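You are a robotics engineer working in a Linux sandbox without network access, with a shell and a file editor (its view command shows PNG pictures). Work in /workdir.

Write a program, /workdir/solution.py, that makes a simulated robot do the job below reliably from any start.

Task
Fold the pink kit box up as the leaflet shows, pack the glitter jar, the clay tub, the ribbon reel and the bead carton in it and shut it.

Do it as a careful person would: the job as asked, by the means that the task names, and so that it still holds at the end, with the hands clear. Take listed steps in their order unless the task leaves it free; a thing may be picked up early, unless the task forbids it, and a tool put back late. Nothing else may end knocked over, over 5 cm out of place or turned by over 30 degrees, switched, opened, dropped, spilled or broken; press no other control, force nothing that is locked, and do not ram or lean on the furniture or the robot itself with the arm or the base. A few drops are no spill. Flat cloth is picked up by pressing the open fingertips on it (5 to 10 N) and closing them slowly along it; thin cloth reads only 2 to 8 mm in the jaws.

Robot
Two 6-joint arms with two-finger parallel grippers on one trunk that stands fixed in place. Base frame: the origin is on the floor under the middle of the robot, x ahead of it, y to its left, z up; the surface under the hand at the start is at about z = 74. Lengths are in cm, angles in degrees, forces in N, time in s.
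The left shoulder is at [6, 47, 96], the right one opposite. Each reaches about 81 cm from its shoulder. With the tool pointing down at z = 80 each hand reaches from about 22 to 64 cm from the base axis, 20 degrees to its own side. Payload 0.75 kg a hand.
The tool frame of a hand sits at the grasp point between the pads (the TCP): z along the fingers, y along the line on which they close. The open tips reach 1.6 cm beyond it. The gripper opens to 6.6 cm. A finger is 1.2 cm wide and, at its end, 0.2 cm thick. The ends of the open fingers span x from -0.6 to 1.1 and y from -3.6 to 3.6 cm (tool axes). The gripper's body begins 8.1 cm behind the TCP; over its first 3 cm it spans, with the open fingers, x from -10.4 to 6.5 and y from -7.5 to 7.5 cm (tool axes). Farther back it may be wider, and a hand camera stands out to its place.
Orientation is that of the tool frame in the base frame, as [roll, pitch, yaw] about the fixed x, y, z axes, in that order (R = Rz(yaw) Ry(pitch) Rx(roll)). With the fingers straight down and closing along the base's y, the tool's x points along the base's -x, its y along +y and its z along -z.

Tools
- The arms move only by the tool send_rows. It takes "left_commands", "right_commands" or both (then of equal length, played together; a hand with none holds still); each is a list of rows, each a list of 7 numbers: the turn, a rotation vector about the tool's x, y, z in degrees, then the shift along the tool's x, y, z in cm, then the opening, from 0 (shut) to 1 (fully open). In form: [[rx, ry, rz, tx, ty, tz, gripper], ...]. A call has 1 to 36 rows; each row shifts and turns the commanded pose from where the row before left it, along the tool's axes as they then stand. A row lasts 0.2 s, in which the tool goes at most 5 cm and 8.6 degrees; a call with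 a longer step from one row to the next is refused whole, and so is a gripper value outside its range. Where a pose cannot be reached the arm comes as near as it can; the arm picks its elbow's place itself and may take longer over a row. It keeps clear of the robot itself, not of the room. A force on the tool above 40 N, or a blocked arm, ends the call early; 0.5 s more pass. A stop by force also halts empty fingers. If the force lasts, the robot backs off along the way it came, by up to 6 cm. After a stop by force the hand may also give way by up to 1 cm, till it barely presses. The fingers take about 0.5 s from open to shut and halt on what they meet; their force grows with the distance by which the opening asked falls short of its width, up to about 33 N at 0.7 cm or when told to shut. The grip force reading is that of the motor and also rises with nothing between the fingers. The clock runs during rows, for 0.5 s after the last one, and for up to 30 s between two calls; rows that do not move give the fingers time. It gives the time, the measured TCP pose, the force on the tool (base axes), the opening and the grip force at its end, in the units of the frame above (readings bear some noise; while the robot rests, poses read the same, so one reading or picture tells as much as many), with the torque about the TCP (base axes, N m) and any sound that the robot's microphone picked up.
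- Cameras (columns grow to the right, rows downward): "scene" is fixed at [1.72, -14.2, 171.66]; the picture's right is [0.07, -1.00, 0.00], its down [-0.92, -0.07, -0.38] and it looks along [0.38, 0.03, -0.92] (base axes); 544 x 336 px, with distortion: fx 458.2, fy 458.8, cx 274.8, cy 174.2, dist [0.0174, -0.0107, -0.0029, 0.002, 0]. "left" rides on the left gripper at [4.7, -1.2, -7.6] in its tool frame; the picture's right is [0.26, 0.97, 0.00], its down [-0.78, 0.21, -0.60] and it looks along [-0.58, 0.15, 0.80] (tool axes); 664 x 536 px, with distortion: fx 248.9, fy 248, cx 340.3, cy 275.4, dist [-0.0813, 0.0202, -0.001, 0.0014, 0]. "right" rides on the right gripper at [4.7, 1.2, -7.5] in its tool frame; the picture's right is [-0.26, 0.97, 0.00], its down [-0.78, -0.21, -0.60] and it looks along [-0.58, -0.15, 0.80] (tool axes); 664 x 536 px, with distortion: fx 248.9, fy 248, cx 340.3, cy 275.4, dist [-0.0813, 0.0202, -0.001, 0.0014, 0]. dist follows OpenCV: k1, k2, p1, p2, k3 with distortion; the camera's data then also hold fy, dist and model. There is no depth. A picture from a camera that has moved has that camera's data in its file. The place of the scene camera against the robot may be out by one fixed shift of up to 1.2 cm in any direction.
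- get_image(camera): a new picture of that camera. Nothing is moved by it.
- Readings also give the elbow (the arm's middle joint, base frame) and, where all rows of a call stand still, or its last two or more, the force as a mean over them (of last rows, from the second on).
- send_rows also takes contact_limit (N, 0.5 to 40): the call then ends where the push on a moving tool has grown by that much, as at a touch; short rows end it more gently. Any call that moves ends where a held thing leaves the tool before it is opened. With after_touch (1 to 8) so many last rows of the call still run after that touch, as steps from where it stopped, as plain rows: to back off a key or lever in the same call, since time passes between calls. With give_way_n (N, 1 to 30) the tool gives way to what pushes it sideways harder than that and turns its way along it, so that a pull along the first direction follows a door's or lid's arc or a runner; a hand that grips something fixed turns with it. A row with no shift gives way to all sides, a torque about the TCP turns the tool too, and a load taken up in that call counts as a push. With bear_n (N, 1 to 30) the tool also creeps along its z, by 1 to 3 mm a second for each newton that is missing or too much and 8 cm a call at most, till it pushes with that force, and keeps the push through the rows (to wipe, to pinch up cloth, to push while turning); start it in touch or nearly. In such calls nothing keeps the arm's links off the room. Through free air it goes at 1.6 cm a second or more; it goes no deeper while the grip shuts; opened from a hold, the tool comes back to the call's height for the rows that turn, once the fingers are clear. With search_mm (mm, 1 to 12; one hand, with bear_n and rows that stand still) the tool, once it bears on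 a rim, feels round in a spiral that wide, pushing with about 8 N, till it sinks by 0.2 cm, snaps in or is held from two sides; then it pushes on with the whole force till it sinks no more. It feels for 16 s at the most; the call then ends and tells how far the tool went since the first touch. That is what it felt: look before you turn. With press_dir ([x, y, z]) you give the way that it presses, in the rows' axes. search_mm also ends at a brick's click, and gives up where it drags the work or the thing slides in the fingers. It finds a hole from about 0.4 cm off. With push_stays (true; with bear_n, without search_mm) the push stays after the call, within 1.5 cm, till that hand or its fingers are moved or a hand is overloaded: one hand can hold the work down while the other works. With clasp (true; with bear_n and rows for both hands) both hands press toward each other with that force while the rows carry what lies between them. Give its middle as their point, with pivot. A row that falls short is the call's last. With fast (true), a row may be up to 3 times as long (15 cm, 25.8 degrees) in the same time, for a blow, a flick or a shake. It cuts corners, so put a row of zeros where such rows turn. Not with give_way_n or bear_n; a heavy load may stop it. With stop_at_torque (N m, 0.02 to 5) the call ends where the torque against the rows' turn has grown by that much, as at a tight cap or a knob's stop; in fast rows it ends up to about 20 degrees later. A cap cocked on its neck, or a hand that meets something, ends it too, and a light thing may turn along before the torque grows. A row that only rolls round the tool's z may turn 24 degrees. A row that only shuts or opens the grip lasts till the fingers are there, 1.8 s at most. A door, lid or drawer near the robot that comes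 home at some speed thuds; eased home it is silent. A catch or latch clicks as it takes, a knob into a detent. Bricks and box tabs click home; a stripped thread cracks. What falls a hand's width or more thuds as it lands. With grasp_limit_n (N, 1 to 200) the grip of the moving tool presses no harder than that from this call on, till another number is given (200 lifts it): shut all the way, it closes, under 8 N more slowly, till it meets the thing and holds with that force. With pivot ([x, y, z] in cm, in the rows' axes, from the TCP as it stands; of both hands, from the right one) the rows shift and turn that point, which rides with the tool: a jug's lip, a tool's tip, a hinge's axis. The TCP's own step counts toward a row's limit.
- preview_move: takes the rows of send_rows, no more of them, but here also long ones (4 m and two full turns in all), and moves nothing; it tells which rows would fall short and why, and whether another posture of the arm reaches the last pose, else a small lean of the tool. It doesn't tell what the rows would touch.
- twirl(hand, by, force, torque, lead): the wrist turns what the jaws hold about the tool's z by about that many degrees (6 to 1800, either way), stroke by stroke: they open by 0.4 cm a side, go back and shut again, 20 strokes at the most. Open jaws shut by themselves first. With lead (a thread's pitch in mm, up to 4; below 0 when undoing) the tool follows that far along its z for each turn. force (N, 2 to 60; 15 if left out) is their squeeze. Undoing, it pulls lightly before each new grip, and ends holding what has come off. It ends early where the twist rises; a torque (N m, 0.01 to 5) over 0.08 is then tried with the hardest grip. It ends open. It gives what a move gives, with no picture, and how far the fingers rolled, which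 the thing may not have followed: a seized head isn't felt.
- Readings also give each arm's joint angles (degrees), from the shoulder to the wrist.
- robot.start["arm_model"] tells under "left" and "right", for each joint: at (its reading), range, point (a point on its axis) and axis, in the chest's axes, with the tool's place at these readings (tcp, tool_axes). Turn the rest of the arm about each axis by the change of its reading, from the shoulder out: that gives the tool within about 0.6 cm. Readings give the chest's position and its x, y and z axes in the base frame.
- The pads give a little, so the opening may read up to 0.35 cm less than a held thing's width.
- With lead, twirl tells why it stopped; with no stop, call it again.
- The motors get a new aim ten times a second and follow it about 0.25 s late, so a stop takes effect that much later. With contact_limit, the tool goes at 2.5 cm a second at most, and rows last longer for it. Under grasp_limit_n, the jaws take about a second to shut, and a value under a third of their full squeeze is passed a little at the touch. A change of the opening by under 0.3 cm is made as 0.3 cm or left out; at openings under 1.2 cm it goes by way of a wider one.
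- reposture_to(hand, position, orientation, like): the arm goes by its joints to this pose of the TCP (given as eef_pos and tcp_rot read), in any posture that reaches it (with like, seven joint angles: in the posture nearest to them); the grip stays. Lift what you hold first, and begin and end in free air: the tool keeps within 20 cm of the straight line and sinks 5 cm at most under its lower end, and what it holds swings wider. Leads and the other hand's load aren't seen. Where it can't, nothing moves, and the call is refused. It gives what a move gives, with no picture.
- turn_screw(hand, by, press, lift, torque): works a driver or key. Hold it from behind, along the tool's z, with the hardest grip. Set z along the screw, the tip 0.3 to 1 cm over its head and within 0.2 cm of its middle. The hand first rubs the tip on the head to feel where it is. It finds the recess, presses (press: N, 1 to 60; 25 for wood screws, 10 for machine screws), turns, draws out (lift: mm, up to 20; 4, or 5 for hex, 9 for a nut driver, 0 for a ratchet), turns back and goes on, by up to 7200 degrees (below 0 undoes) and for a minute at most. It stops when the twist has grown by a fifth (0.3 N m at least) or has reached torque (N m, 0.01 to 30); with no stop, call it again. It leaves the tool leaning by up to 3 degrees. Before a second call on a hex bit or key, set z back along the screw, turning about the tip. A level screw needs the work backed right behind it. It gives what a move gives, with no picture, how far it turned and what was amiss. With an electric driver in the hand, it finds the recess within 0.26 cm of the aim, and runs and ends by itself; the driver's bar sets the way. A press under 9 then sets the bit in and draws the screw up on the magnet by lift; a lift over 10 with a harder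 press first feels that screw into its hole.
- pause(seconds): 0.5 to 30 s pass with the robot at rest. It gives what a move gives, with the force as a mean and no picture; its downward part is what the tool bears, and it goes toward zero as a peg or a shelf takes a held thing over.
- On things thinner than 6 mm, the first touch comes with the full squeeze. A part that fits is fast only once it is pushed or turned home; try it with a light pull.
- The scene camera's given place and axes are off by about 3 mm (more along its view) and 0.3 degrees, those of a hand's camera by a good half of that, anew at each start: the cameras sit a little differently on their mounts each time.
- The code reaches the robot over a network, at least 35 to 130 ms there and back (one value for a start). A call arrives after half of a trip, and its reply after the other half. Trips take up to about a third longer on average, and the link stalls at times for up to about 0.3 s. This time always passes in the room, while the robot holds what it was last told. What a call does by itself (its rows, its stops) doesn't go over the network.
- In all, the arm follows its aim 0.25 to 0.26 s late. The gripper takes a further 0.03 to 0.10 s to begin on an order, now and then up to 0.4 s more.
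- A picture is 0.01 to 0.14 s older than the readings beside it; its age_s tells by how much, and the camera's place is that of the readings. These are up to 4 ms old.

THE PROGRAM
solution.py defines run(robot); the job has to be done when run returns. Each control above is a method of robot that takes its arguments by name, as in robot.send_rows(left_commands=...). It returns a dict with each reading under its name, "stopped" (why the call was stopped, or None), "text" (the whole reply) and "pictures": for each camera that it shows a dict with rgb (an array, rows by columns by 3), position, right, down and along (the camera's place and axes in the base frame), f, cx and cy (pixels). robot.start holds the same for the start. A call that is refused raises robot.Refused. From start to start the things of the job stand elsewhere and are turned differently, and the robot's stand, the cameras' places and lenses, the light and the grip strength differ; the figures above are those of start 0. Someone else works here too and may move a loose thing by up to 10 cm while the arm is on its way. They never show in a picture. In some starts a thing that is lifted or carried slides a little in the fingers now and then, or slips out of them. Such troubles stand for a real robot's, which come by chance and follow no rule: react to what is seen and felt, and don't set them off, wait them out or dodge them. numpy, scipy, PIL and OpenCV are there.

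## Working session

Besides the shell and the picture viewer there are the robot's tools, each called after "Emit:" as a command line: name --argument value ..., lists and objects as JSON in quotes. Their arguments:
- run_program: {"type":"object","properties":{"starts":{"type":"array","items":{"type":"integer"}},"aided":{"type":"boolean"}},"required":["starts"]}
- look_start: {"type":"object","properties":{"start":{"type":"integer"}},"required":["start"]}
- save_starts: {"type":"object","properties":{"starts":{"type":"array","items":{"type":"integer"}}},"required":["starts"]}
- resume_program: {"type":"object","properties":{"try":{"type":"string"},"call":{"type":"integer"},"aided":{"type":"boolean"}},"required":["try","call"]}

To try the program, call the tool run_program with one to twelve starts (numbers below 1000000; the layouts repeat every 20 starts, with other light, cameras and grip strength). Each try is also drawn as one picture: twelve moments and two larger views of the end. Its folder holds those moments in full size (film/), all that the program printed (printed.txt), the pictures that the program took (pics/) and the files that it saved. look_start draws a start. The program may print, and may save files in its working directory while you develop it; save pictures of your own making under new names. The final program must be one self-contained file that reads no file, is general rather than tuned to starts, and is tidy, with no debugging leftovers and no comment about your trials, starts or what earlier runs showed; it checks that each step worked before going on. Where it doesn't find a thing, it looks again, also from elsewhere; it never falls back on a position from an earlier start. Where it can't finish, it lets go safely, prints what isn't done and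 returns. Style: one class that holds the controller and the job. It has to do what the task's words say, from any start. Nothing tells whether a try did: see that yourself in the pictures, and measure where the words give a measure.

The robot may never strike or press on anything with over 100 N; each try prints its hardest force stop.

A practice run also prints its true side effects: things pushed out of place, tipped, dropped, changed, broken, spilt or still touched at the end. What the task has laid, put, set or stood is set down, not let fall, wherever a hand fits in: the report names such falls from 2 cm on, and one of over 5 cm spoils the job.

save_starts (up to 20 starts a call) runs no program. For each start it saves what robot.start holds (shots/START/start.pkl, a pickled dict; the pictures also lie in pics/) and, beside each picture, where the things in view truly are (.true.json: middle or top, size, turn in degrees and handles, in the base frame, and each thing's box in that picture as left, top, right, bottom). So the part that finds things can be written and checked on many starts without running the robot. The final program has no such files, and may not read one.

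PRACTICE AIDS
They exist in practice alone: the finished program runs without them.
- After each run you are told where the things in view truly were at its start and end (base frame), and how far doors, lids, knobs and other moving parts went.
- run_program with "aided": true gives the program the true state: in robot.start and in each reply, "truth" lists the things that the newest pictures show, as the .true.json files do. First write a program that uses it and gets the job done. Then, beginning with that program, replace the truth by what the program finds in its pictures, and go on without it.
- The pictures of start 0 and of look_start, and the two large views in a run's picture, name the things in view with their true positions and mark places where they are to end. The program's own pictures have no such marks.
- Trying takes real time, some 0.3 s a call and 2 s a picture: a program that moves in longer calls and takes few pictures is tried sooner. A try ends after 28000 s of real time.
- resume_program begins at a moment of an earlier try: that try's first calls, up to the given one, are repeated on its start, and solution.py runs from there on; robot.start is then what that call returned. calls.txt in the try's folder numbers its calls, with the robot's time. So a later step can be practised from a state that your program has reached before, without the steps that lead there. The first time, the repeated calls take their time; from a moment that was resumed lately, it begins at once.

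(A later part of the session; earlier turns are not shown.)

```bash
cd /workdir && cat new/c_see.py
```

```text
    # ---------------------------------------------------------------- the box as a chain of panels

    def hangs_on(self, panel, crease):
        return panel == crease or panel != "base" and self.hangs_on(CREASES[panel][0], crease)

    def frame(self, panel, angles=None):
        """Rotation and shift that take a panel from the flat blank to where it is."""
        if panel == "base":
            return self.axes, self.origin
        parent, point, out, _ = CREASES[panel]
        rot, shift = self.frame(parent, angles)
        angle = (angles or {}).get(panel, self.angle[panel])
        point, step = vec(*point, 0), turn(vec(out[1], -out[0], 0) * angle)
        return rot @ step, shift + rot @ (point - step @ point)

    def spot(self, panel, x, y, z=0.0, angles=None):
        rot, shift = self.frame(panel, angles)
        return rot @ vec(x, y, z) + shift

    def crease(self, panel, along=0.0):
        """A point of a panel's crease, the way the flat panel points, and the way it folds."""
        parent, point, out, _ = CREASES[panel]
        rot, shift = self.frame(parent)
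        point = vec(*point, 0) + along * vec(abs(out[1]), abs(out[0]), 0)
        return rot @ point + shift, rot @ vec(*out, 0), rot[:, 2]

    def card(self, panels=PANELS, angles=None, edges=False):
        """Points spread over some panels, or along their edges."""
        frames = [self.frame(panel, angles) for panel in panels]
        return np.vstack([(RIMS[panel][0][::3] if edges else FACES[panel]) @ rot.T + shift
                          for panel, (rot, shift) in zip(panels, frames)])

    def where(self):
        return vec(*self.origin[:2], turn_of(self.axes)[2])

    def put(self, place):
        """Take the box to stand at (x, y, yaw)."""
        self.origin, self.axes = vec(place[0], place[1], TABLE + HALF), turn([0, 0, place[2]])

    def depth(self, eye, ways):
        """How far along each ray the nearest card lies."""
        nearest = np.full(len(ways), np.inf)
        for number, panel in enumerate(PANELS, 1):
            rot, shift = self.frame(panel)
            start, way = (eye - shift) @ rot, ways @ rot
            reach = (np.sign(start[2]) * HALF - start[2]) / (way[:, 2] + 1e-12)
            hit = (reach > 0) & (reach < nearest) & (panel_at(start + reach[:, None] * way) == number)
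            nearest[hit] = reach[hit]
        return nearest

    # ---------------------------------------------------------------- pictures

    def camera_pose(self, view, offset=None, mount=None):
        """The true place and axes of a hand's camera when it took a picture."""
        hand = view["camera"]
        mount = self.mount[hand] if mount is None else mount
        pos, rot = self.forward(hand, view["joints"] + (self.offset[hand] if offset is None else offset))
        return pos + rot @ (view["seat"][0] + mount[:3]), rot @ turn(mount[3:]) @ view["seat"][1]

    def view_of(self, camera, picture):
        """A picture, white balanced, with its maps of pink card and its camera's pose."""
        rgb = cv2.GaussianBlur(picture["rgb"].astype(np.float32), (0, 0), 0.7) + 1
        if camera not in self.white:
            pixels = rgb[::4, ::4].reshape(-1, 3)
            pixels = pixels[(pixels[:, 1] > 70) & (pixels.max(1) < 245)]
            tints = pixels / pixels[:, 1:2]
            white = np.median(tints, 0)
            for _ in range(4):
                off = np.linalg.norm(tints - white, axis=1)
                white = np.median(tints[off <= np.quantile(off, 0.4)], 0)
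            self.white[camera] = white.astype(np.float32)
        rgb = rgb / self.white[camera]
        red, green, blue = rgb.transpose(2, 0, 1)
        pink = red - green - 0.8 * np.maximum(green - blue, 0) - np.maximum(blue - red, 0)
        light = rgb.mean(2)
        lit = light > 62
        view = dict(camera=camera, rgb=rgb, pink=pink, light=light,
                    vote=np.where(pink > tinge(light), 1.0, -1.0 * lit),
                    pos=np.array(picture["position"], float),
                    rot=nearest_rotation(np.c_[picture["right"], picture["down"], picture["along"]]),
                    focal=vec(picture["f"], picture.get("fy", picture["f"])), middle=vec(picture["cx"], picture["cy"]),
                    dist=np.array(picture.get("dist", np.zeros(5)), float))
        if camera in HANDS:
            pos, rot = self.read_pose(camera)
            view.update(joints=self.motor[camera], seat=((view["pos"] - pos) @ rot, rot.T @ view["rot"]))
            self.seat[camera] = view["seat"]
            view["pos"], view["rot"] = self.camera_pose(view)
        return view

    def snap(self, camera):
        return self.view_of(camera, self.robot.get_image(camera=camera)["pictures"][camera])

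    # ---------------------------------------------------------------- finding and following the box

    def search(self, views, reach, swing):
        """Shift and turn the box to where most of it falls on pink."""
        for step in (1.5, 0.5):
            points = self.card()[::2] - self.origin
            shifts, yaws = np.arange(-reach, reach + 0.01, step), np.arange(-swing, swing + 0.01, step * 3)
            shifts = np.array(list(product(shifts, shifts, [0])))
            scores = np.array([sum(sample(view["vote"], project(view, points @ turn(UP * yaw).T + self.origin + shifts[:, None]), 0)
                                   .sum(1) for view in views) for yaw in yaws])
            scores = scores - 0.2 * np.linalg.norm(shifts, axis=1) - 0.05 * abs(yaws)[:, None]
            k, i = np.unravel_index(scores.argmax(), scores.shape)
            self.put(self.where() + (*shifts[i, :2], yaws[k]))
            reach, swing = 1.5, 4.5

    def scan(self, views, panel, low, high):
        """Set a crease to the angle at which the box covers the most pink and its edges lie on seen ones."""
        angles, expected = np.arange(low, high + 0.1, 3.0), self.angle[panel]
        scores, own = -0.15 * abs(angles - expected), self.carries[list(CREASES).index(panel)]
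        for view in views:
            pixels = np.argwhere(view["vote"][::5, ::5] != 0)[:, ::-1] * 5
            ways, votes = rays(view, pixels), view["vote"][pixels[:, 1], pixels[:, 0]]
            near = np.linalg.norm(np.cross(unit(ways), self.crease(panel)[0] - view["pos"]), axis=1) < 27
            for k, self.angle[panel] in enumerate(angles):
                _, panels, _, miss = self.edges(view, 3)
                scores[k] += 0.5 * votes[near][np.isfinite(self.depth(view["pos"], ways[near]))].sum()
                scores[k] += np.nan_to_num(np.maximum(1.2 - abs(miss[own[panels]]) / 3, 0), nan=-0.3).sum()
        self.angle[panel] = angles[scores.argmax()]

    def edges(self, view, reach):
        """Edges of the card that a view should show: points, panels, normals per pixel, and the pixels by which they miss."""
        parts = []
        for number, panel in enumerate(PANELS):
            rot, shift = self.frame(panel)
            points, ways, cut = RIMS[panel]
            facing = np.sign((view["pos"] - shift) @ rot[:, 2])
            parts.append(((points + UP * facing * HALF) @ rot.T + shift, ways @ rot.T, np.cross(UP, ways) @ rot.T,
                          np.outer(cut, -2 * HALF * facing * rot[:, 2]), np.full(len(cut), number)))
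        points, ways, outward, thickness, panels = (np.concatenate(part) for part in zip(*parts))
        sight = points - view["pos"]
        pixel = np.linalg.norm(sight, axis=1, keepdims=True) / view["focal"][0]
        normal = unit(np.cross(ways, sight))
        normal *= np.sign((normal * outward).sum(1, keepdims=True))
        hidden = self.depth(view["pos"], sight - 0.1 * outward) < 1 - 0.5 / np.linalg.norm(sight, axis=1)
        inside, close, outside = (self.depth(view["pos"], sight + normal * pixel * k) for k in (-3, 0.8, 3.5))
        outside = np.minimum(close, outside)
        strip = (thickness * normal).sum(1) / pixel[:, 0] > 1.5
        keep = ~hidden & np.isfinite(inside) & (np.isinf(outside) | strip & (outside > 1))
        points, panels, normal, pixel, open_ = points[keep], panels[keep], normal[keep], pixel[keep], np.isinf(outside[keep])
        steps = np.arange(-reach - 5, reach + 5.01, 0.5)
        line = project(view, points[:, None] + (normal * pixel)[:, None] * steps[:, None])
        pink, light = sample(view["pink"], line), sample(view["light"], line)
        lit = np.fmax(light[:, 16:-4], light[:, 20:]) > 62
        fall = np.nan_to_num((pink[:, 8:-12] - pink[:, 12:-8]) / np.clip(light[:, 6:-14], 80, 130)) * lit
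        card = pink > tinge(light)
        fall *= card[:, 6:-14] & ~(card[:, 16:-4] & open_[:, None])
        best = np.clip((fall * (1 - 0.3 * abs(steps[10:-10]) / reach)).argmax(1), 1, fall.shape[1] - 2)
        before, peak, after = (fall[np.arange(len(best)), best + k] for k in (-1, 0, 1))
        miss = steps[10:-10][best] + 0.25 * (before - after) / np.minimum(before - 2 * peak + after, -1e-6)
        miss[(peak < 0.09) | (peak < before) | (peak < after)] = np.nan
        shown = lit[:, lit.shape[1] // 2] & (light[:, light.shape[1] // 2 - 6] > 45)
        keep = shown | np.isfinite(miss)
        return points[keep], panels[keep], (normal / pixel)[keep], miss[keep]

    def fit(self, views, shift, hinges, wobble=(0.12, 0.25), reaches=(10, 6, 4, 3), without=()):
        """Adjust the box's place, its creases and the cameras to the edges seen; the numbers say how loose each is.

        Gives the share of the expected edge points that match, their panels, and the covariance of all that was adjusted.
        """
        count = len(CREASES)
        loose = np.r_[shift, shift, 3 * shift, [hinges.get(panel, 0.01) for panel in CREASES],
                      np.tile(np.repeat(wobble, 3), len(views))]
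        moved = np.zeros(len(loose))
        for reach in reaches:
            rows, misses, owners = [], [], []
            for k, view in enumerate(views):
                points, panels, normals, miss = self.edges(view, reach)
                row = np.zeros((len(points), len(loose)))
                row[:, :2], row[:, 2] = normals[:, :2], np.radians(np.cross(points - self.origin, normals)[:, 2])
                for j, panel in enumerate(CREASES):
                    pivot, out, up = self.crease(panel)
                    row[:, 3 + j] = np.radians(np.cross(points - pivot, normals) @ np.cross(out, up)) * self.carries[j, panels]
                row[:, 3 + count + 6 * k:][:, :6] = -np.c_[normals, np.radians(np.cross(points - view["pos"], normals))]
                used = ~self.carries[[panel in without for panel in CREASES]].any(0)[panels]
                rows.append(row[used])
                misses.append(miss[used])
                owners.append(panels[used])
            rows, misses = np.vstack(rows), np.concatenate(misses)
            expected, found = len(misses), np.isfinite(misses)
            rows, misses, step = rows[found], misses[found], np.zeros(len(loose))
            for scale in (reach / 2, reach / 3, reach / 4, reach / 5):
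                weights = 1 / (1 + ((misses - rows @ step) / scale) ** 2) / (reach / 3) ** 2
                covariance = np.linalg.inv(rows.T * weights @ rows + np.diag(loose ** -2))
                step = covariance @ (rows.T @ (weights * misses) - moved / loose ** 2)
            moved += step
            self.put(self.where() + step[:3])
            for panel, change in zip(CREASES, step[3:]):
                self.angle[panel] += change
            for view, change in zip(views, step[3 + count:].reshape(-1, 6)):
                view["pos"], view["rot"] = view["pos"] + change[:3], turn(change[3:]) @ view["rot"]
        matches = np.concatenate(owners)[found][abs(misses - rows @ step) < 1.5]
        return len(matches) / max(expected, 1), matches, covariance

    # ---------------------------------------------------------------- calibration on the flat blank

    def sighting(self, view):
        """A hand camera's pose against the flat blank, with its weights; None if the picture does not tell."""
        place = self.where()
        self.search([view], 4.5, 9)
        share, matches, covariance = self.fit([view], 1e-3, {}, (3, 5), (16, 10, 6, 4, 3, 3))
        spread = 4 * covariance[-6:, -6:] + np.diag(np.repeat([0.05, 0.12], 3) ** 2)
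        view.update(against=((view["pos"] - self.origin) @ self.axes, self.axes.T @ view["rot"]),
                    weights=np.linalg.cholesky(np.linalg.inv(spread)).T)
        self.put(place)
        return view if share > 0.6 and len(matches) > 90 else None

    def adjust(self, views):
        """Find the joint offsets, the cameras' seats and the blank's place that agree with the sightings; gives their misfits."""
        def misfits(x):
            self.put(x[:3])
            rows = []
            for view in views:
                own = x[3:].reshape(2, 12)[HANDS.index(view["camera"])]
                pos, rot = self.camera_pose(view, own[:6], own[6:])
                rows.append(view["weights"] @ np.r_[self.origin + self.axes @ view["against"][0] - pos,
                                                    turn_of(self.axes @ view["against"][1] @ rot.T)])
            return np.array(rows)

        loose = np.tile(np.repeat([1.5, 1.5, 0.1, 0.15], 3), 2)
        first = np.r_[self.where(), *(np.r_[self.offset[hand], self.mount[hand]] for hand in HANDS)]
        best = least_squares(lambda x: np.r_[misfits(x).ravel(), x[3:] / loose], first, loss="soft_l1", f_scale=2.0).x
        for hand, own in zip(HANDS, best[3:].reshape(2, 12)):
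            self.offset[hand], self.mount[hand] = own[:6], own[6:]
            self.aim[hand] = self.pose(hand)
        return np.sqrt((misfits(best) ** 2).mean(1))

    def calibration_poses(self, hand):
        """Poses that show the blank to a hand's camera, with the joints as different as may be."""
        side, choices = (-1 if hand == "left" else 1), []
        for aside, ahead, roll in product((0, 20, 40), (-15, 0, 15), range(-120, 121, 40)):
            target = self.spot("base", 0, 2 if hand == "left" else -6)
            pose = self.eye(hand, target, 24 + aside / 8, (side * aside, ahead, 0), roll)
            q = self.posture(hand, *pose[:2])
            if q is not None and self.ease(hand, [pose], q) > 6 and self.room([pose]) > 4:
                choices.append((q, pose))
        chosen = [min(choices, key=lambda c: abs(c[0] - self.motor[hand]).max())]
        while len(chosen) < 7:
            chosen.append(max(choices, key=lambda c: min(np.linalg.norm((c[0] - q) * (1, 1, 1, 1, 1, 0.5)) for q, _ in chosen)))
        return [pose for _, pose in sorted(chosen, key=lambda c: c[0][5])]

    def calibrate(self):
        """Find the blank, learn from it where the hands truly are, and find what stands around it."""
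        views = {camera: self.view_of(camera, picture) for camera, picture in self.robot.start["pictures"].items()}
        self.put((38, -16, 0))
        self.search([views["right"], views["scene"]], 16.5, 58.5)
        self.find_leaflet([views["right"], views["scene"]])
        for _ in range(3):
            seen = []
            for hand in HANDS[::-1]:
                self.park(HANDS[hand == "left"])
                for pose in self.calibration_poses(hand):
                    self.travel(hand, *pose)
                    seen += filter(None, [self.sighting(self.snap(hand))])
            misfits = self.adjust(seen) if seen else []
            seen = [view for view, misfit in zip(seen, misfits) if misfit < 2.5]
            if all(sum(view["camera"] == hand for view in seen) >= 5 for hand in HANDS):
                break
            self.park("left")
            self.search([self.snap("right"), self.snap("scene")], 16.5, 58.5)
        else:
            raise Unfinished("the flat box could not be made out")
        self.adjust(seen)
        self.nearest = min(self.origin[0], max(self.origin[0] - 11, STAND[0] + 11))
        self.park("left")
        for view in seen + [views["right"], views["left"]]:
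            view["pos"], view["rot"] = self.camera_pose(view)
        self.find_leaflet(seen + [views["right"]])
        self.find_board(seen + [views["right"], views["left"]])
        self.find_goods()
        self.survey()

    # ---------------------------------------------------------------- what stands around the box

    def find_leaflet(self, views):
        """The leaflet's foot is the straight step from grey table to white paper beyond the box."""
        lines = np.array(list(product(self.origin[0] + np.arange(12, 36, 0.5), np.arange(-0.3, 0.31, 0.03))))
        along = np.arange(-14, 14.1, 1.0)
        points = np.stack(np.broadcast_arrays(lines[:, :1] + lines[:, 1:] * along, self.origin[1] + along, TABLE), -1)
        score = 0
        for view in views:
            light = np.where(view["vote"] < 0, view["light"], np.nan)
            near, far = (sample(light, project(view, points + (k, 0, 0))) for k in (-0.7, 0.7))
            score = score + np.nan_to_num(np.clip(far / near - 1, -0.1, 0.2) * (near > 75)).sum(1)
        x, slope = lines[np.argmax(score)]
        self.leaflet = vec(x, self.origin[1], TABLE), unit(unit([-1, slope, 0]) + 0.45 * UP)

    def find_board(self, views):
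        """The goods' board is the patch that most views show as wood."""
        xs, ys = np.meshgrid(np.arange(12, 62, 0.4), np.arange(-15, 42, 0.4))
        points, votes = np.stack([xs, ys, np.full_like(xs, BOARD)], -1), 0
        for view in views:
            hue, saturation, _ = cv2.cvtColor(view["rgb"], cv2.COLOR_RGB2HSV).transpose(2, 0, 1)
            wood = (abs(hue - 36) < 14) & (saturation > 0.2)
            votes = votes + sample((view["light"] > 62) * (1.0 * wood - (saturation < 0.15)), project(view, points), 0)
        patch = cv2.morphologyEx((votes > 0.4).astype(np.uint8), cv2.MORPH_OPEN, np.ones((3, 3), np.uint8))
        count, labels, stats, _ = cv2.connectedComponentsWithStats(patch)
        if count < 2:
            raise Unfinished("the board with the goods was not found")
        patch = points[labels == 1 + stats[1:, cv2.CC_STAT_AREA].argmax()]
        self.board = cv2.boxPoints(cv2.minAreaRect(patch[:, :2].astype(np.float32)))

    def level_at(self, point):
        """The height of what a thing stands on there."""
        if cv2.pointPolygonTest(self.board, tuple(map(float, point[:2])), False) > 0:
            return BOARD
        return TABLE + 2 * HALF * (panel_at((point - self.origin) @ self.axes) == 1)

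    def spot_good(self, view, name):
        """Where a view shows one of the goods: the middle of its foot and its yaw, or None."""
        length, width, height, own_hue, least, _ = GOODS[name]
        hue, saturation, value = cv2.cvtColor(view["rgb"], cv2.COLOR_RGB2HSV).transpose(2, 0, 1)
        mask = ((abs(hue - own_hue) < 18) & (saturation > least) & (value > 70)).astype(np.uint8)
        mask = cv2.morphologyEx(cv2.morphologyEx(mask, cv2.MORPH_OPEN, np.ones((2, 2), np.uint8)), cv2.MORPH_CLOSE, np.ones((5, 5), np.uint8))
        best = (1.0, None)
        for contour in cv2.findContours(mask, cv2.RETR_EXTERNAL, cv2.CHAIN_APPROX_NONE)[0]:
            pixels = cv2.convexHull(contour).reshape(-1, 2)
            level = self.level_at(on_level(view, pixels, BOARD + height).mean(0))
            points = on_level(view, pixels, level + height)
            # The far rim of the top bounds the patch, whether or not the thing's side has the same colour.
            away = unit((points.mean(0) - view["pos"]) * (1, 1, 0))
            slant = np.linalg.norm((points.mean(0) - view["pos"])[:2]) / (view["pos"][2] - level - height)
            middle, size, yaw = cv2.minAreaRect(points[:, :2].astype(np.float32))
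            yaw += 90 * (size[1] > size[0])
            reach = length / 2 if length == width else abs(away @ turn(UP * yaw)) @ (length / 2, width / 2, 0)
            foot = vec(*middle, level)
            foot += away * np.clip((points @ away).max() - reach - foot @ away, 0, slant * height / 2)
            misfit = max(length - max(size), width - min(size), max(size) - length - slant * height, min(size) - width - slant * height)
            on_table = foot[0] > STAND[0] - 4 and (foot - self.leaflet[0]) @ self.leaflet[1] > 0 and -45 < foot[1] < 50
            if on_table and misfit < best[0]:
                best = misfit, (foot, yaw)
        return best[1]

    def find_goods(self):
        """Look for the goods: in the box with the right hand's camera, then with the left's over the board and around."""
        board, view = vec(*self.board.mean(0), BOARD), self.snap("right")
        seen = {name: self.spot_good(view, name) for name in GOODS}
        found = {name: spot for name, spot in seen.items() if spot and np.linalg.norm(spot[0] - self.origin) < 11}
        for target, distance, lean in ((board, 28, 0), (self.origin, 30, 10), (board, 28, 25), (board + (0, 10, 0), 36, 0),
                                       ((board + self.origin) / 2 + (8, 0, 0), 36, 0), ((board + self.origin) / 2 - (8, 0, 0), 36, 0)):
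            if len(found) < len(GOODS):
                self.park("right")
                self.hover("left", target, distance, lean)
                view = self.snap("left")
                found.update({name: spot for name in GOODS.keys() - found.keys() if (spot := self.spot_good(view, name))})
        if len(found) < len(GOODS):
            raise Unfinished("not found: " + ", ".join(sorted(GOODS.keys() - found.keys())))
        self.goods = found
        self.obstacles = self.things_around([name for name in GOODS if abs(self.in_box(name)).max() > 8])

    def things_around(self, names):
        """Points on the rims of the board and of some goods."""
        points = [vec(*a + s * (b - a), BOARD) for a, b in zip(self.board, np.roll(self.board, 1, 0)) for s in np.arange(0, 1, 0.06)]
        for name in names:
            (foot, yaw), (length, width, height) = self.goods[name], GOODS[name][:3]
            for way in map(cs, range(0, 360, 15 if length != width else 30)):
                way = way if length == width else way / abs(way).max()
                points.append(foot + turn(UP * yaw) @ vec(*way * (length / 2, width / 2), height))
        return np.array(points)

    # ---------------------------------------------------------------- looking

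    def eye(self, hand, target, distance, lean=(0, 0, 0), roll=0):
        """The pose from which a hand's camera has a point in clear view."""
        rot = turn(lean) @ DOWN @ turn(UP * roll)
        return target - rot @ (self.seat[hand][0] + distance * GAZE), rot, SPAN

    def hover(self, hand, target, distance, lean=0):
        """Bring a hand's camera over a point, leaning toward its own side no more than it has to."""
        side, things = (-1 if hand == "left" else 1), np.vstack([self.obstacles, self.card(edges=True)]) + 2 * UP
        self.travel(hand, *self.best_path(hand, lambda o: [self.eye(hand, target, distance + o[0], (side * o[1], 8, 0))],
                                          product((0, 5, 10), range(lean, 50, 8)), things=things)[0])

    def park(self, hand):
        """Send a hand to its own side, from where it still sees the box."""
        side = -1 if hand == "left" else 1
        pos, rot = vec(29, self.origin[1] - side * 33, 99 + side * 4), turn([side * 25, 0, 0]) @ DOWN
        if np.linalg.norm(self.aim[hand][0] - pos) > 4 or np.linalg.norm(turn_of(self.aim[hand][1].T @ rot)) > 5:
            self.travel(hand, pos, rot, SPAN)

    def look(self, loose, guesses):
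        """Bring the box's place and creases up to date; gives the count of edge points seen on the first loose panel, or None.

        loose gives the ranges of the creases that may have changed much, guesses some other angles that they may have come to.
        """
        views, place, angles, best = [self.snap(hand) for hand in HANDS], self.where(), self.angle, (0, 0)
        hinges = {panel: 1.5 for panel in CREASES if abs(angles[panel]) > 3 and not (panel in LOCKED and self.hemmed())}
        hinges.update(dict.fromkeys(loose, 8))
        for reach in (0, 3, 12):
            for guess in ({}, *guesses):
                self.put(place)
                self.angle, fresh = {**angles, **guess}, [dict(view) for view in views]
                if reach:
                    self.search(fresh, reach, 4.5 * reach)
                self.fit(fresh, 1.5, {}, reaches=(14, 8), without=loose)
                for panel, (low, high) in loose.items():
                    self.scan(fresh, panel, low, high)
                share, matches, _ = self.fit(fresh, 1.0, hinges, reaches=(7, 5, 3, 3))
                best = max(best, (len(matches), share, self.where(), self.angle, matches), key=lambda entry: entry[0] * entry[1])
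            if best[0] > 100 and best[1] > 0.7:
                break
        good = best[0] > 60 and best[1] > 0.5
        self.put(best[2] if good else place)
        self.angle = best[3] if good else angles
        return sum(self.hangs_on(PANELS[k], next(iter(loose), "base")) for k in best[4]) if good else None

    def survey(self, loose=None, guesses=()):
        """Look at the box from above with the right hand, and from elsewhere if that does not tell."""
        with suppress(Unfinished):
            self.park("left")
        middle, counts = self.card().mean(0), []
        focus = (middle + 2 * self.crease(next(iter(loose)))[0]) / 3 if loose else self.origin
        for target, distance, lean in ((middle, 28, 0), (focus, 30, 0), (middle, 38, 16), (focus + (8, 0, 0), 38, 0), (focus - (8, 0, 0), 38, 0)):
            with suppress(Unfinished):
                self.hover("right", target, distance, lean)
            counts.append(self.look(loose or {}, guesses))
            if (counts[-1] or 0) >= 12:
                return
        if set(counts) == {None}:
            raise Unfinished("the box could not be made out")
```

```bash
cd /workdir && sed -n 1,400p new/d_steps.py
```

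```text
    # ---------------------------------------------------------------- putting the box where the hands can work on it

    def clearance(self, points=None):
        """How far the box, or some points of it, are from all that they must not touch."""
        points = self.card(edges=True) if points is None else points
        apart = np.maximum(points[:, None] - self.obstacles, (-np.inf, -np.inf, 0))
        return min(np.linalg.norm(apart, axis=2).min() - 1.0, ((points - self.leaflet[0]) @ self.leaflet[1]).min() - 2.5,
                   np.maximum(points[:, 0] - STAND[0] - 1, TABLE + 2 - points[:, 2]).min())

    def place_for(self, plan, usual):
        """The place nearest to a usual one at which a plan has slack; None if the box is best left where it is.

        A place at which the step has gone wrong twice is avoided.
        """
        here, best, weights = self.where(), (-0.9, None), vec(1, 1, 0.2)
        tried = [(spot, 3.0) for spot in self.mishaps[1::2]]
        grid = np.array(list(product(np.arange(np.ceil(self.nearest), 48), np.arange(-29, 0, 1.5), range(-42, 43, 6))))
        places = [None, *grid[np.argsort(np.linalg.norm((grid - usual) * weights, axis=1))]]
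        for spread, least, enough, most in ((1, 1, 0.9, 45), (0.35, 0, 0.3, 160)):
            for place in places:
                spot = here if place is None else place
                if best[0] > enough or len(tried) >= most:
                    break
                if any(np.linalg.norm((spot - other) * weights) < spread * reach for other, reach in tried):
                    continue
                self.put(spot)
                self.slack = min(AMPLE, self.clearance() + 1)
                if place is None or self.slack >= least:
                    try:
                        plan()
                    except Unfinished:
                        self.slack = min(self.slack, -1)
                    best = max(best, (self.slack + (0.45 if place is None else -len(tried) / 400), place), key=lambda entry: entry[0])
                    tried.append((spot, np.clip(2.5 - 2 * self.slack, 1.6, 3.5)))
        self.put(here)
        return best[1]

    def arrange(self, plan, usual):
        """Move the box till a plan fits, and give that plan."""
        for _ in range(3):
            place = self.place_for(plan, usual)
            if place is None or np.linalg.norm((place - self.where()) * (1, 1, 0.2)) < 0.8:
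                break
            self.slide_box(place)
            self.survey()
        return plan()

    def along_route(self, place, pose):
        """The poses that go with the box on its way to a place, round the board if that is in the way."""
        here = self.where()

        def route(detour, measure):
            results = []
            for s in np.linspace(0, 1, 7):
                self.put(here + s * (place - here) - (0, detour * np.sin(np.pi * s), 0))
                results.append(measure())
            self.put(here)
            return results

        return route(max((0, 2, 4), key=lambda detour: min(0, *route(detour, self.clearance)[1:-1]) - 0.01 * detour), pose)

    def front_hold(self, along, lean, flip):
        """The left hand's pose round the double front wall."""
        _, y, z = self.axes.T
        rot = turn(-y * lean) @ tool_axes(-z, y * flip)
        return self.spot("base", along, 7.32, 1.7) - rot[:, 2] * TIP, rot, 0.0

    def side_hold(self, along, lean, flip, sign=1):
        """The right hand's pose round a raised side."""
        panel = "side+" if sign > 0 else "side-"
        x, _, z = self.frame(panel)[0].T
        rot = tool_axes(turn(z * lean * sign) @ x * -sign, z * flip)
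        return self.spot(panel, 10.76 * sign, along) - rot[:, 2] * TIP, rot, 0.0

    def take_hold(self, hand, stop, press=0):
        """Come down over a wall and clamp it."""
        pos, rot, _ = stop
        self.approach(hand, [(pos + 5 * UP, rot, 3.2), (pos, rot, 3.2)])
        self.clamp(hand, 25, *((0.6, 1.3) if hand == "left" else (0.08, 0.6)))
        if press:
            self.move(hand, push=-press * UP)

    def leave_hold(self, hand):
        if self.push[hand].any():
            self.move(hand, self.pose(hand)[0] + 0.1 * UP)
        self.move(hand, opening=max(3.0, self.grip[hand]))
        self.shift(hand, 5 * UP)

    def slide_box(self, place):
        """Slide the box by one of its walls or, failing that, with two finger ends pressed on its base, which hardly turns it."""
        def fingers(flip, y):
            return self.spot("base", 0, y, HALF + TIP), tool_axes(-UP, self.axes[:, 0] * flip), 6.0, -12 * UP

        signs = [sign for sign, side in ((1, "side+"), (-1, "side-")) if self.angle[side] > 55]
        for hand, pose, options in [("left", self.front_hold, HOLDS)] if self.hemmed() else [
                ("right", self.side_hold, product((0, -2.6), (0, -15, -30), (1, -1), signs)),
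                ("right", fingers, product((1, -1), (-3, -1)))]:
            with suppress(Unfinished):
                path = self.best_path(hand, lambda o: self.along_route(place, lambda: pose(*o)), options)
                break
        else:
            raise Unfinished("the box cannot be moved to where it is needed")
        self.park(HANDS[hand == "left"])
        if pose is fingers:
            pos, rot, opening, _ = path[0]
            self.approach(hand, [(pos + 4 * UP, rot, opening), (pos + 0.6 * UP, rot, opening), path[0]])
            path = [(*stop[:3], stop[3] + 6 * unit(path[-1][0] - pos)) for stop in path]
        else:
            self.take_hold(hand, path[0])
        self.play({hand: path[1:]}, step=1, swing=3)
        inside = {name: self.in_box(name) for name in GOODS if self.packed(name)}
        self.put(place)
        self.goods.update({name: (self.spot("base", *spot, HALF), self.goods[name][1]) for name, spot in inside.items()})
        self.leave_hold(hand)

    def plan_pin(self, hand, tips, force, others, leans=(20, 30, 40), things=None):
        """Stops that end with a hand's shut fingers pressing on one of some points, out of the other hand's way."""
        def make(option):
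            lean, tip, swivel, roll = option
            away = turn(UP * swivel * (1 if hand == "left" else -1)) @ unit((self.model[hand]["point"][1] - tips[tip]) * (1, 1, 0))
            rot = tool_axes(-UP * cs(lean)[0] - away * cs(lean)[1], away) @ turn(UP * roll)
            pos = tips[tip] - rot[:, 2] * TIP + UP * (0.6 * abs(rot[2, 0]) + 0.2 * abs(rot[2, 1]))
            return [(pos + 5 * UP, rot, 0.0), (pos + 0.6 * UP, rot, 0.0), (pos, rot, 0.0, -force * UP)]

        return self.best_path(hand, make, product(leans, range(len(tips)), (0, -30, -60), range(0, 360, 45)), others, things)

    def unpin(self, hand):
        self.shift(hand, -6 * self.aim[hand][1][:, 2] + 3 * UP)

    def repeat(self, task, done, act, loose, tries, guesses=()):
        """Do a step and look at what came of it, till it is done."""
        trouble, earlier = "it did not take", len(self.mishaps)
        for attempt in range(tries):
            if done():
                break
            try:
                act(attempt)
            except Unfinished as reason:
                trouble = reason
                self.mishaps.append(self.where())
                for hand in HANDS:
                    self.let_go(hand)
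            self.survey(loose, guesses)
        if not done():
            raise Unfinished(f"could not {task}: {trouble}")
        del self.mishaps[earlier:]

    # ---------------------------------------------------------------- the sides

    def astride(self, panel, along, flip):
        """Poses across a crease, by the end of the inner finger: outward and up from the crease, leaning inward."""
        point, out, up = self.crease(panel, along)

        def at(x, z, lean, width, opening=None, press=0):
            rot = turn(np.cross(out, up) * lean) @ tool_axes(-up, out * flip)
            pos = point + out * x + up * z + rot @ vec(0, flip * width / 2, -TIP)
            return pos, rot, width if opening is None else opening, -up * press

        return at

    def prise(self, panel, attempt):
        """Get a first side off the table: one finger sinks into the slit beside its back ear, so the hand can roll it up."""
        hand, along, tilt = "right", (-8.8, -9.6)[attempt // 3 % 2], (0, 0.8, -0.8, 0, 1.6, -1.6)[attempt % 6]

        def plan():
            return self.choose(hand, lambda f: [self.astride(panel, along, f)(*s) for s in ((-0.65, 3, -7, 5.9), (0.3, 0, 44, 4))], (1, -1))

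        flip = self.arrange(plan, (35, -14, self.where()[2]))
        at, (point, out, _) = self.astride(panel, along, flip), self.crease(panel, along)

        def outer(x, z, lean, width, opening=None, press=0, inward=0):
            pos, rot, opening, push = at(*vec(x, z) - width * cs(lean + tilt), lean + tilt, width, opening, press)
            return pos, rot, opening, push - out * inward

        def edge():
            pos, rot = self.pose(hand)
            return (pos + rot @ vec(0, flip * self.width(hand) / 2, TIP) - point) @ out

        self.approach(hand, [outer(4.95, 3, -3, 5.6)[:3], outer(4.95, 0.4, -3, 5.6)[:3]])
        self.move(hand, *outer(4.95, -HALF, -2.6, 5.6, press=8))
        self.move(hand, *outer(edge(), -HALF, -3, 4.9, 4.3, press=8), grasp_limit_n=5)
        self.move(hand, *outer(edge(), -HALF, -7, self.width(hand), press=5, inward=1.5))
        self.move(hand, *outer(edge(), -HALF, -7, 4.08, press=5, inward=1.5), grasp_limit_n=22)
        self.move(hand, *outer(edge(), -HALF, 0.7, 4.08, press=12, inward=2), swing=3)
        self.move(hand, *outer(edge(), -HALF, 0.7, 3.9, 3.1, press=12))
        if self.width(hand) < 3.6:
            raise Unfinished("the finger did not find the slit")
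        slit = edge() - 4.0

        def rolled(angle, opening=3.1, press=10, lift=0):
            return at(slit + 0.3 * cs(angle)[1], lift - HALF + 0.3 * cs(angle)[1], angle, 4.0, opening, press)

        self.play({hand: [rolled(angle) for angle in (11, 22, 33, 44)]}, swing=3)
        self.wait(5)
        self.move(hand, *rolled(20, press=2))
        self.play({hand: [rolled(20, 5.0, 0, 0.2), rolled(20, 5.0, 0, 1), rolled(8, 5.0, 0, 4)]})
        self.angle[panel] = 18.0

    def stroke(self, panel, top):
        """Bend a raised side farther: one finger holds the base down while the other draws the side's edge over."""
        hand, length, first = "right", CREASES[panel][3], self.angle[panel]

        def edge(angle):
            return length * cs(angle) + HALF * cs(angle - 90)

        inner, hook = vec(-min(6.05 - edge(first)[0], 4.7), HALF), edge(first)[1] - 0.05
        bends, lean, unhooked = [], -1.0, None
        for angle in np.linspace(first, top, int((top - first) / 6) + 1):
            reach = edge(angle) - inner
            if unhooked is None and angle - lean > 58:
                unhooked = angle, lean
            if unhooked is None:
                lean = np.degrees(np.arctan2(reach[1], reach[0]) - np.arcsin(min(1, hook / np.linalg.norm(reach))))
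            else:
                lean = np.interp(angle, [unhooked[0], max(unhooked[0] + 1, 115)], [unhooked[1], 32])
            if lean > 38 or angle > 112 and inner[0] > -3 or angle > 140 and inner[0] > -4:
                break
            if angle - 90 < lean - 4.5:
                width = reach @ cs(lean) - 0.08 * reach @ cs(lean + 90)
            else:
                width = (HALF - inner @ cs(angle - 90)) / (cs(lean) @ cs(angle - 90))
            bends.append((*inner, lean, width, width - np.interp(angle, [20, 60], [0.5, 0.15]), 16))
            last = angle
        above = inner[0], 5.5, -1, SPAN

        def plan():
            return self.choose(hand, lambda f: [self.astride(panel, 0, f)(*s) for s in [above, (*inner, -1, SPAN)] + bends[::3] + bends[-1:]], (1, -1))

        flip = self.arrange(plan, (35, -14, self.where()[2]) if panel == "side+" else (39, -14, -10))
        at = self.astride(panel, 0, flip)
        self.approach(hand, [at(*above)[:3], at(inner[0], 0.7, -1, SPAN)[:3], at(*inner, -1, SPAN, press=16)])
        path = [at(*bend) for bend in bends]
        self.move(hand, *path[0], step=0.1, grasp_limit_n=12)
        self.play({hand: path[1:]})
        self.wait(6)
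        self.move(hand, push=0.3 * self.push[hand])
        back = [(pos, rot, opening + 0.3, 0.4 * push) for pos, rot, opening, push in path[::-1][:int(0.6 * len(path)):2]]
        self.play({hand: back + [at(*inner, 10, 6.5, press=3), at(inner[0], 1, 8, 6.5), at(inner[0], 5.5, 3, 6.5)]})
        self.angle[panel] = 0.63 * (last - 14)

    def hoist(self, panel, tips, top, usual):
        """Start a flat panel's crease: the left hand pins the panel, and the right turns the box up by its far side."""
        def raised(points, angle):
            pivot, out, up = self.crease(panel)
            spin = turn(np.cross(up, out) * angle)
            return (points - pivot + HALF * UP) @ spin.T + pivot - HALF * UP, spin

        def make(option):
            pos, rot, _ = self.side_hold(-4 if self.angle["back ear+"] < 45 else -2.6, *option)
            return [(point, spin @ rot, 0.0) for point, spin in (raised(pos, angle) for angle in np.linspace(0, top, 7))]

        def plan():
            path = self.best_path("right", make, product((-15, -30), (1, -1)))
            rest = [other for other in PANELS if not self.hangs_on(other, panel)]
            self.slack = min(self.slack, *(self.clearance(raised(self.card(rest, edges=True), angle)[0]) + 1 for angle in (15, top)))
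            card, _ = raised(self.card(rest), top)
            things = np.vstack([self.obstacles, card[card[:, 2] > TABLE + 2.5]])
            return path, self.plan_pin("left", [self.spot(panel, *tip, HALF) for tip in tips], 13, path[::3], things=things)

        path, pin = self.arrange(plan, usual)
        self.park("right")
        self.approach("left", pin)
        self.take_hold("right", path[0])
        self.play({"right": path[1:]}, swing=5)
        self.wait(5)
        self.play({"right": path[-2:2:-1]}, swing=5)
        self.unpin("left")
        self.play({"right": path[2::-1]}, swing=5)
        self.leave_hold("right")
        self.angle[panel] = 23.0

    def raise_side(self, panel):
        """Bend a side till it stays upright: leaning out, it would lift its ears into the way of the front wall."""
        top = 148.0

        def act(attempt):
            nonlocal top
            if self.angle[panel] > 9:
                self.stroke(panel, top)
                self.mishaps.clear()
                top = min(top + 4 * (self.angle[panel] > 82), 160)
            elif panel == "side-":
                self.hoist(panel, [(-9.9, 4.5)], 45, (39.5, -14, -10))
            else:
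                self.prise(panel, attempt)

        self.repeat("raise a side", lambda: self.angle[panel] > 84, act, {panel: (0, 96), "wing" + panel[-1]: (0, 24)}, 20)
        self.survey({ear + panel[-1]: (-24, 12) for ear in ("front ear", "back ear")})

    # ---------------------------------------------------------------- the ears and the front wall

    def bend(self, make, options, usual, force, seconds, back):
        """While the left hand steadies the box, clamp a panel, bend it, keep it bent, ease it back and leave it."""
        def plan():
            if self.hemmed():
                hold = self.best_path("left", lambda o: [self.front_hold(*o)], HOLDS)
                return hold, self.choose("right", make, options, hold)
            path = make(option := self.choose("right", make, options))
            tips = sorted((self.spot("inner", x, 16.2, HALF) for x in (-6.5, 0, 6.5)), key=lambda tip: -np.linalg.norm(tip - path[0][0]))
            return self.plan_pin("left", tips, 10, path[1::2], (10, 20, 30, 40)), option

        steady, option = self.arrange(plan, usual)
        path = make(option)
        self.park("right")
        if self.hemmed():
            self.take_hold("left", steady[0], 12)
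        else:
            self.approach("left", steady)
        self.approach("right", [stop for stop in path if stop[2]])
        self.clamp("right", force, 0.08, 0.6)
        self.play({"right": [stop for stop in path if not stop[2]]}, swing=8)
        self.wait(seconds)
        for _, stops in groupby(back(option), key=lambda stop: stop[2]):
            self.play({"right": list(stops)}, swing=8)
        (self.leave_hold if self.hemmed() else self.unpin)("left")

    def fold_ear(self, panel):
        """Take an ear by its faces and roll it in, far enough that it springs back to square."""
        side, sign = "side" + panel[-1], 1 if panel[-1] == "+" else -1
        y = 11.65 if "front" in panel else -11.25

        def at(flip, angle, opening, lift=0, lead=0):
            rot, _ = self.frame(panel, {panel: max(angle, lead), side: 88})
            grip = tool_axes(-sign * rot[:, 0], rot[:, 2] * flip)
            return self.spot(panel, sign * (11.4 + lift), y, 0, {panel: angle, side: min(self.angle[side], 88)}) - grip[:, 2] * TIP, grip, opening

        def make(option):
            (flip, lead), first = option, self.angle[panel]
            opening = 2.8 + lead / 25
            return [at(flip, first, opening, 4, lead), at(flip, first, opening, 0, lead), at(flip, max(first, lead), opening)] + [
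                at(flip, angle, 0.0) for angle in np.linspace(max(first, lead), 148, 10)[1:]]

        def back(option):
            return [at(option[0], *stop) for stop in ((134, 0.0), (120, 0.0), (105, 0.0), (90, 0.0), (90, 2.0), (90, 2.0, 4))]

        def act(_):
            flips, usual = ((1,), (35, -14, -15)) if panel == "front ear-" else ((1, -1), (36, -15, -6))
            self.bend(make, list(product(flips, (0, 15, 30))), usual, 15, 7, back)
            self.angle[panel] = 88.0

        self.repeat("fold an ear in", lambda: self.angle[panel] > 84, act, {panel: (-24, 102)}, 5)

    def hemmed(self):
        """Whether the front wall stands, which it only does with the inner wall down behind the ears."""
        return self.angle["front"] > 80

    def roll_path(self, tilt, flip):
        """The left hand's way as its inner finger sweeps the front wall up, and the inner wall over the ears and down.

        If the inner wall is bent over already, the outer finger brings the front wall up, and only then is the inner wall pressed.
        """
        x, y, z = self.axes.T
        first, bent = self.angle["front"], self.angle["top"] + self.angle["inner"]

        def at(tip, lean, width, push=(0, 0)):
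            rot = turn(-x * lean) @ turn(-y * tilt) @ tool_axes(-z, y * flip)
            pos = self.origin + y * tip[0] + z * (tip[1] + 0.6 * cs(tilt)[1]) + rot @ vec(0, flip * width / 2, -TIP)
            return pos, rot, width, y * push[0] + z * push[1]

        def behind(wall, out=0.2, up=0.0, force=2):
            edge = (self.spot("inner", 0, 17.25, -HALF, {"front": wall}) - self.origin) @ self.axes
            return at((edge[1] + out, max(0.8, edge[2] - 2) + up), 25, 1.5, force * cs(wall + 90))

        def on(wall, bend, lean, width=None, push=(0, 0)):
            corner, depth = vec(7.65, 0) + 4.51 * cs(wall), np.interp(bend, [90, 150], [2.9, 3.6])
            tip = corner + 0.69 * cs(90 + min(bend, np.interp(bend, [90, 170], [65, 90]))) + depth * cs(bend + 90) + HALF * cs(bend)
            width = width or (corner[0] + HALF - tip[0]) / cs(lean)[0] + np.interp(bend, [105, 150], [0.4, 0])
            return at(tip + (0.2 * (bend < 90), 0), lean, width, push)

        def down(bend, lean=0):
            return on(np.interp(bend, [135, 150], [85, 88]), bend, lean, None, (np.interp(bend, [120, 150], [4, 0]), -5 * cs(bend)[1]))

        def squeezed(width, lean, opening, press=0):
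            pos, rot, _, push = at((7.8 - width, 0.9 + width * cs(lean)[1]), lean, width, (0, -press))
            return pos, rot, opening, push

        def upright(lean, push, out=0.0):
            return at(vec(7.8 + out, 3.0) - 4.6 * cs(-lean), lean, 4.6, (-push, 0))

        if first + bent < 115:
            first = min(first, 44)
            sweep = [behind(first, 1.5, 6, 0), behind(first, 1.5, 0, 0)] + [behind(wall) for wall in np.linspace(first, 90, 7)]
            over = [on(92, bend, 25 - bend / 3, 1.5 + bend / 30, -5 * cs(bend)) for bend in range(15, 76, 15)] + [on(86, 68, 0, 4)]
            over += [down(90), down(105), down(120)]
        else:
            touch = ((self.spot("inner", 0, 15.2, -HALF) - self.origin) @ self.axes)[1:]
            sweep = [at(touch + (0.8, up), 20, 6.0) for up in (5, 1.2)]
            over = [at((6.0, 5.6), 25, 6.0), upright(35, 5), upright(35, 0, 0.4), upright(35, 5), upright(18, 4), down(120, 10)]
        over += [down(135), down(150)]
        return sweep, over, [squeezed(2.4, 0, 2.4, 4), squeezed(1.5, 8, 0.9), squeezed(0.9, 0, 0.0)]

    def start_roll(self, parts, usual):
        """Pin the base with the right hand and sweep the front wall upright, with room for so many parts of the roll.

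        The wall has to face the left shoulder more or less, because the arm is too soft sideways to steer the roll.
        """
        def plan():
            aslant = np.cross(unit((self.crease("front")[0] - self.model["left"]["point"][1]) * (1, 1, 0)), self.axes[:, 1])[2]
            self.slack = min(self.slack, 8 * (0.8 - abs(aslant)))
```

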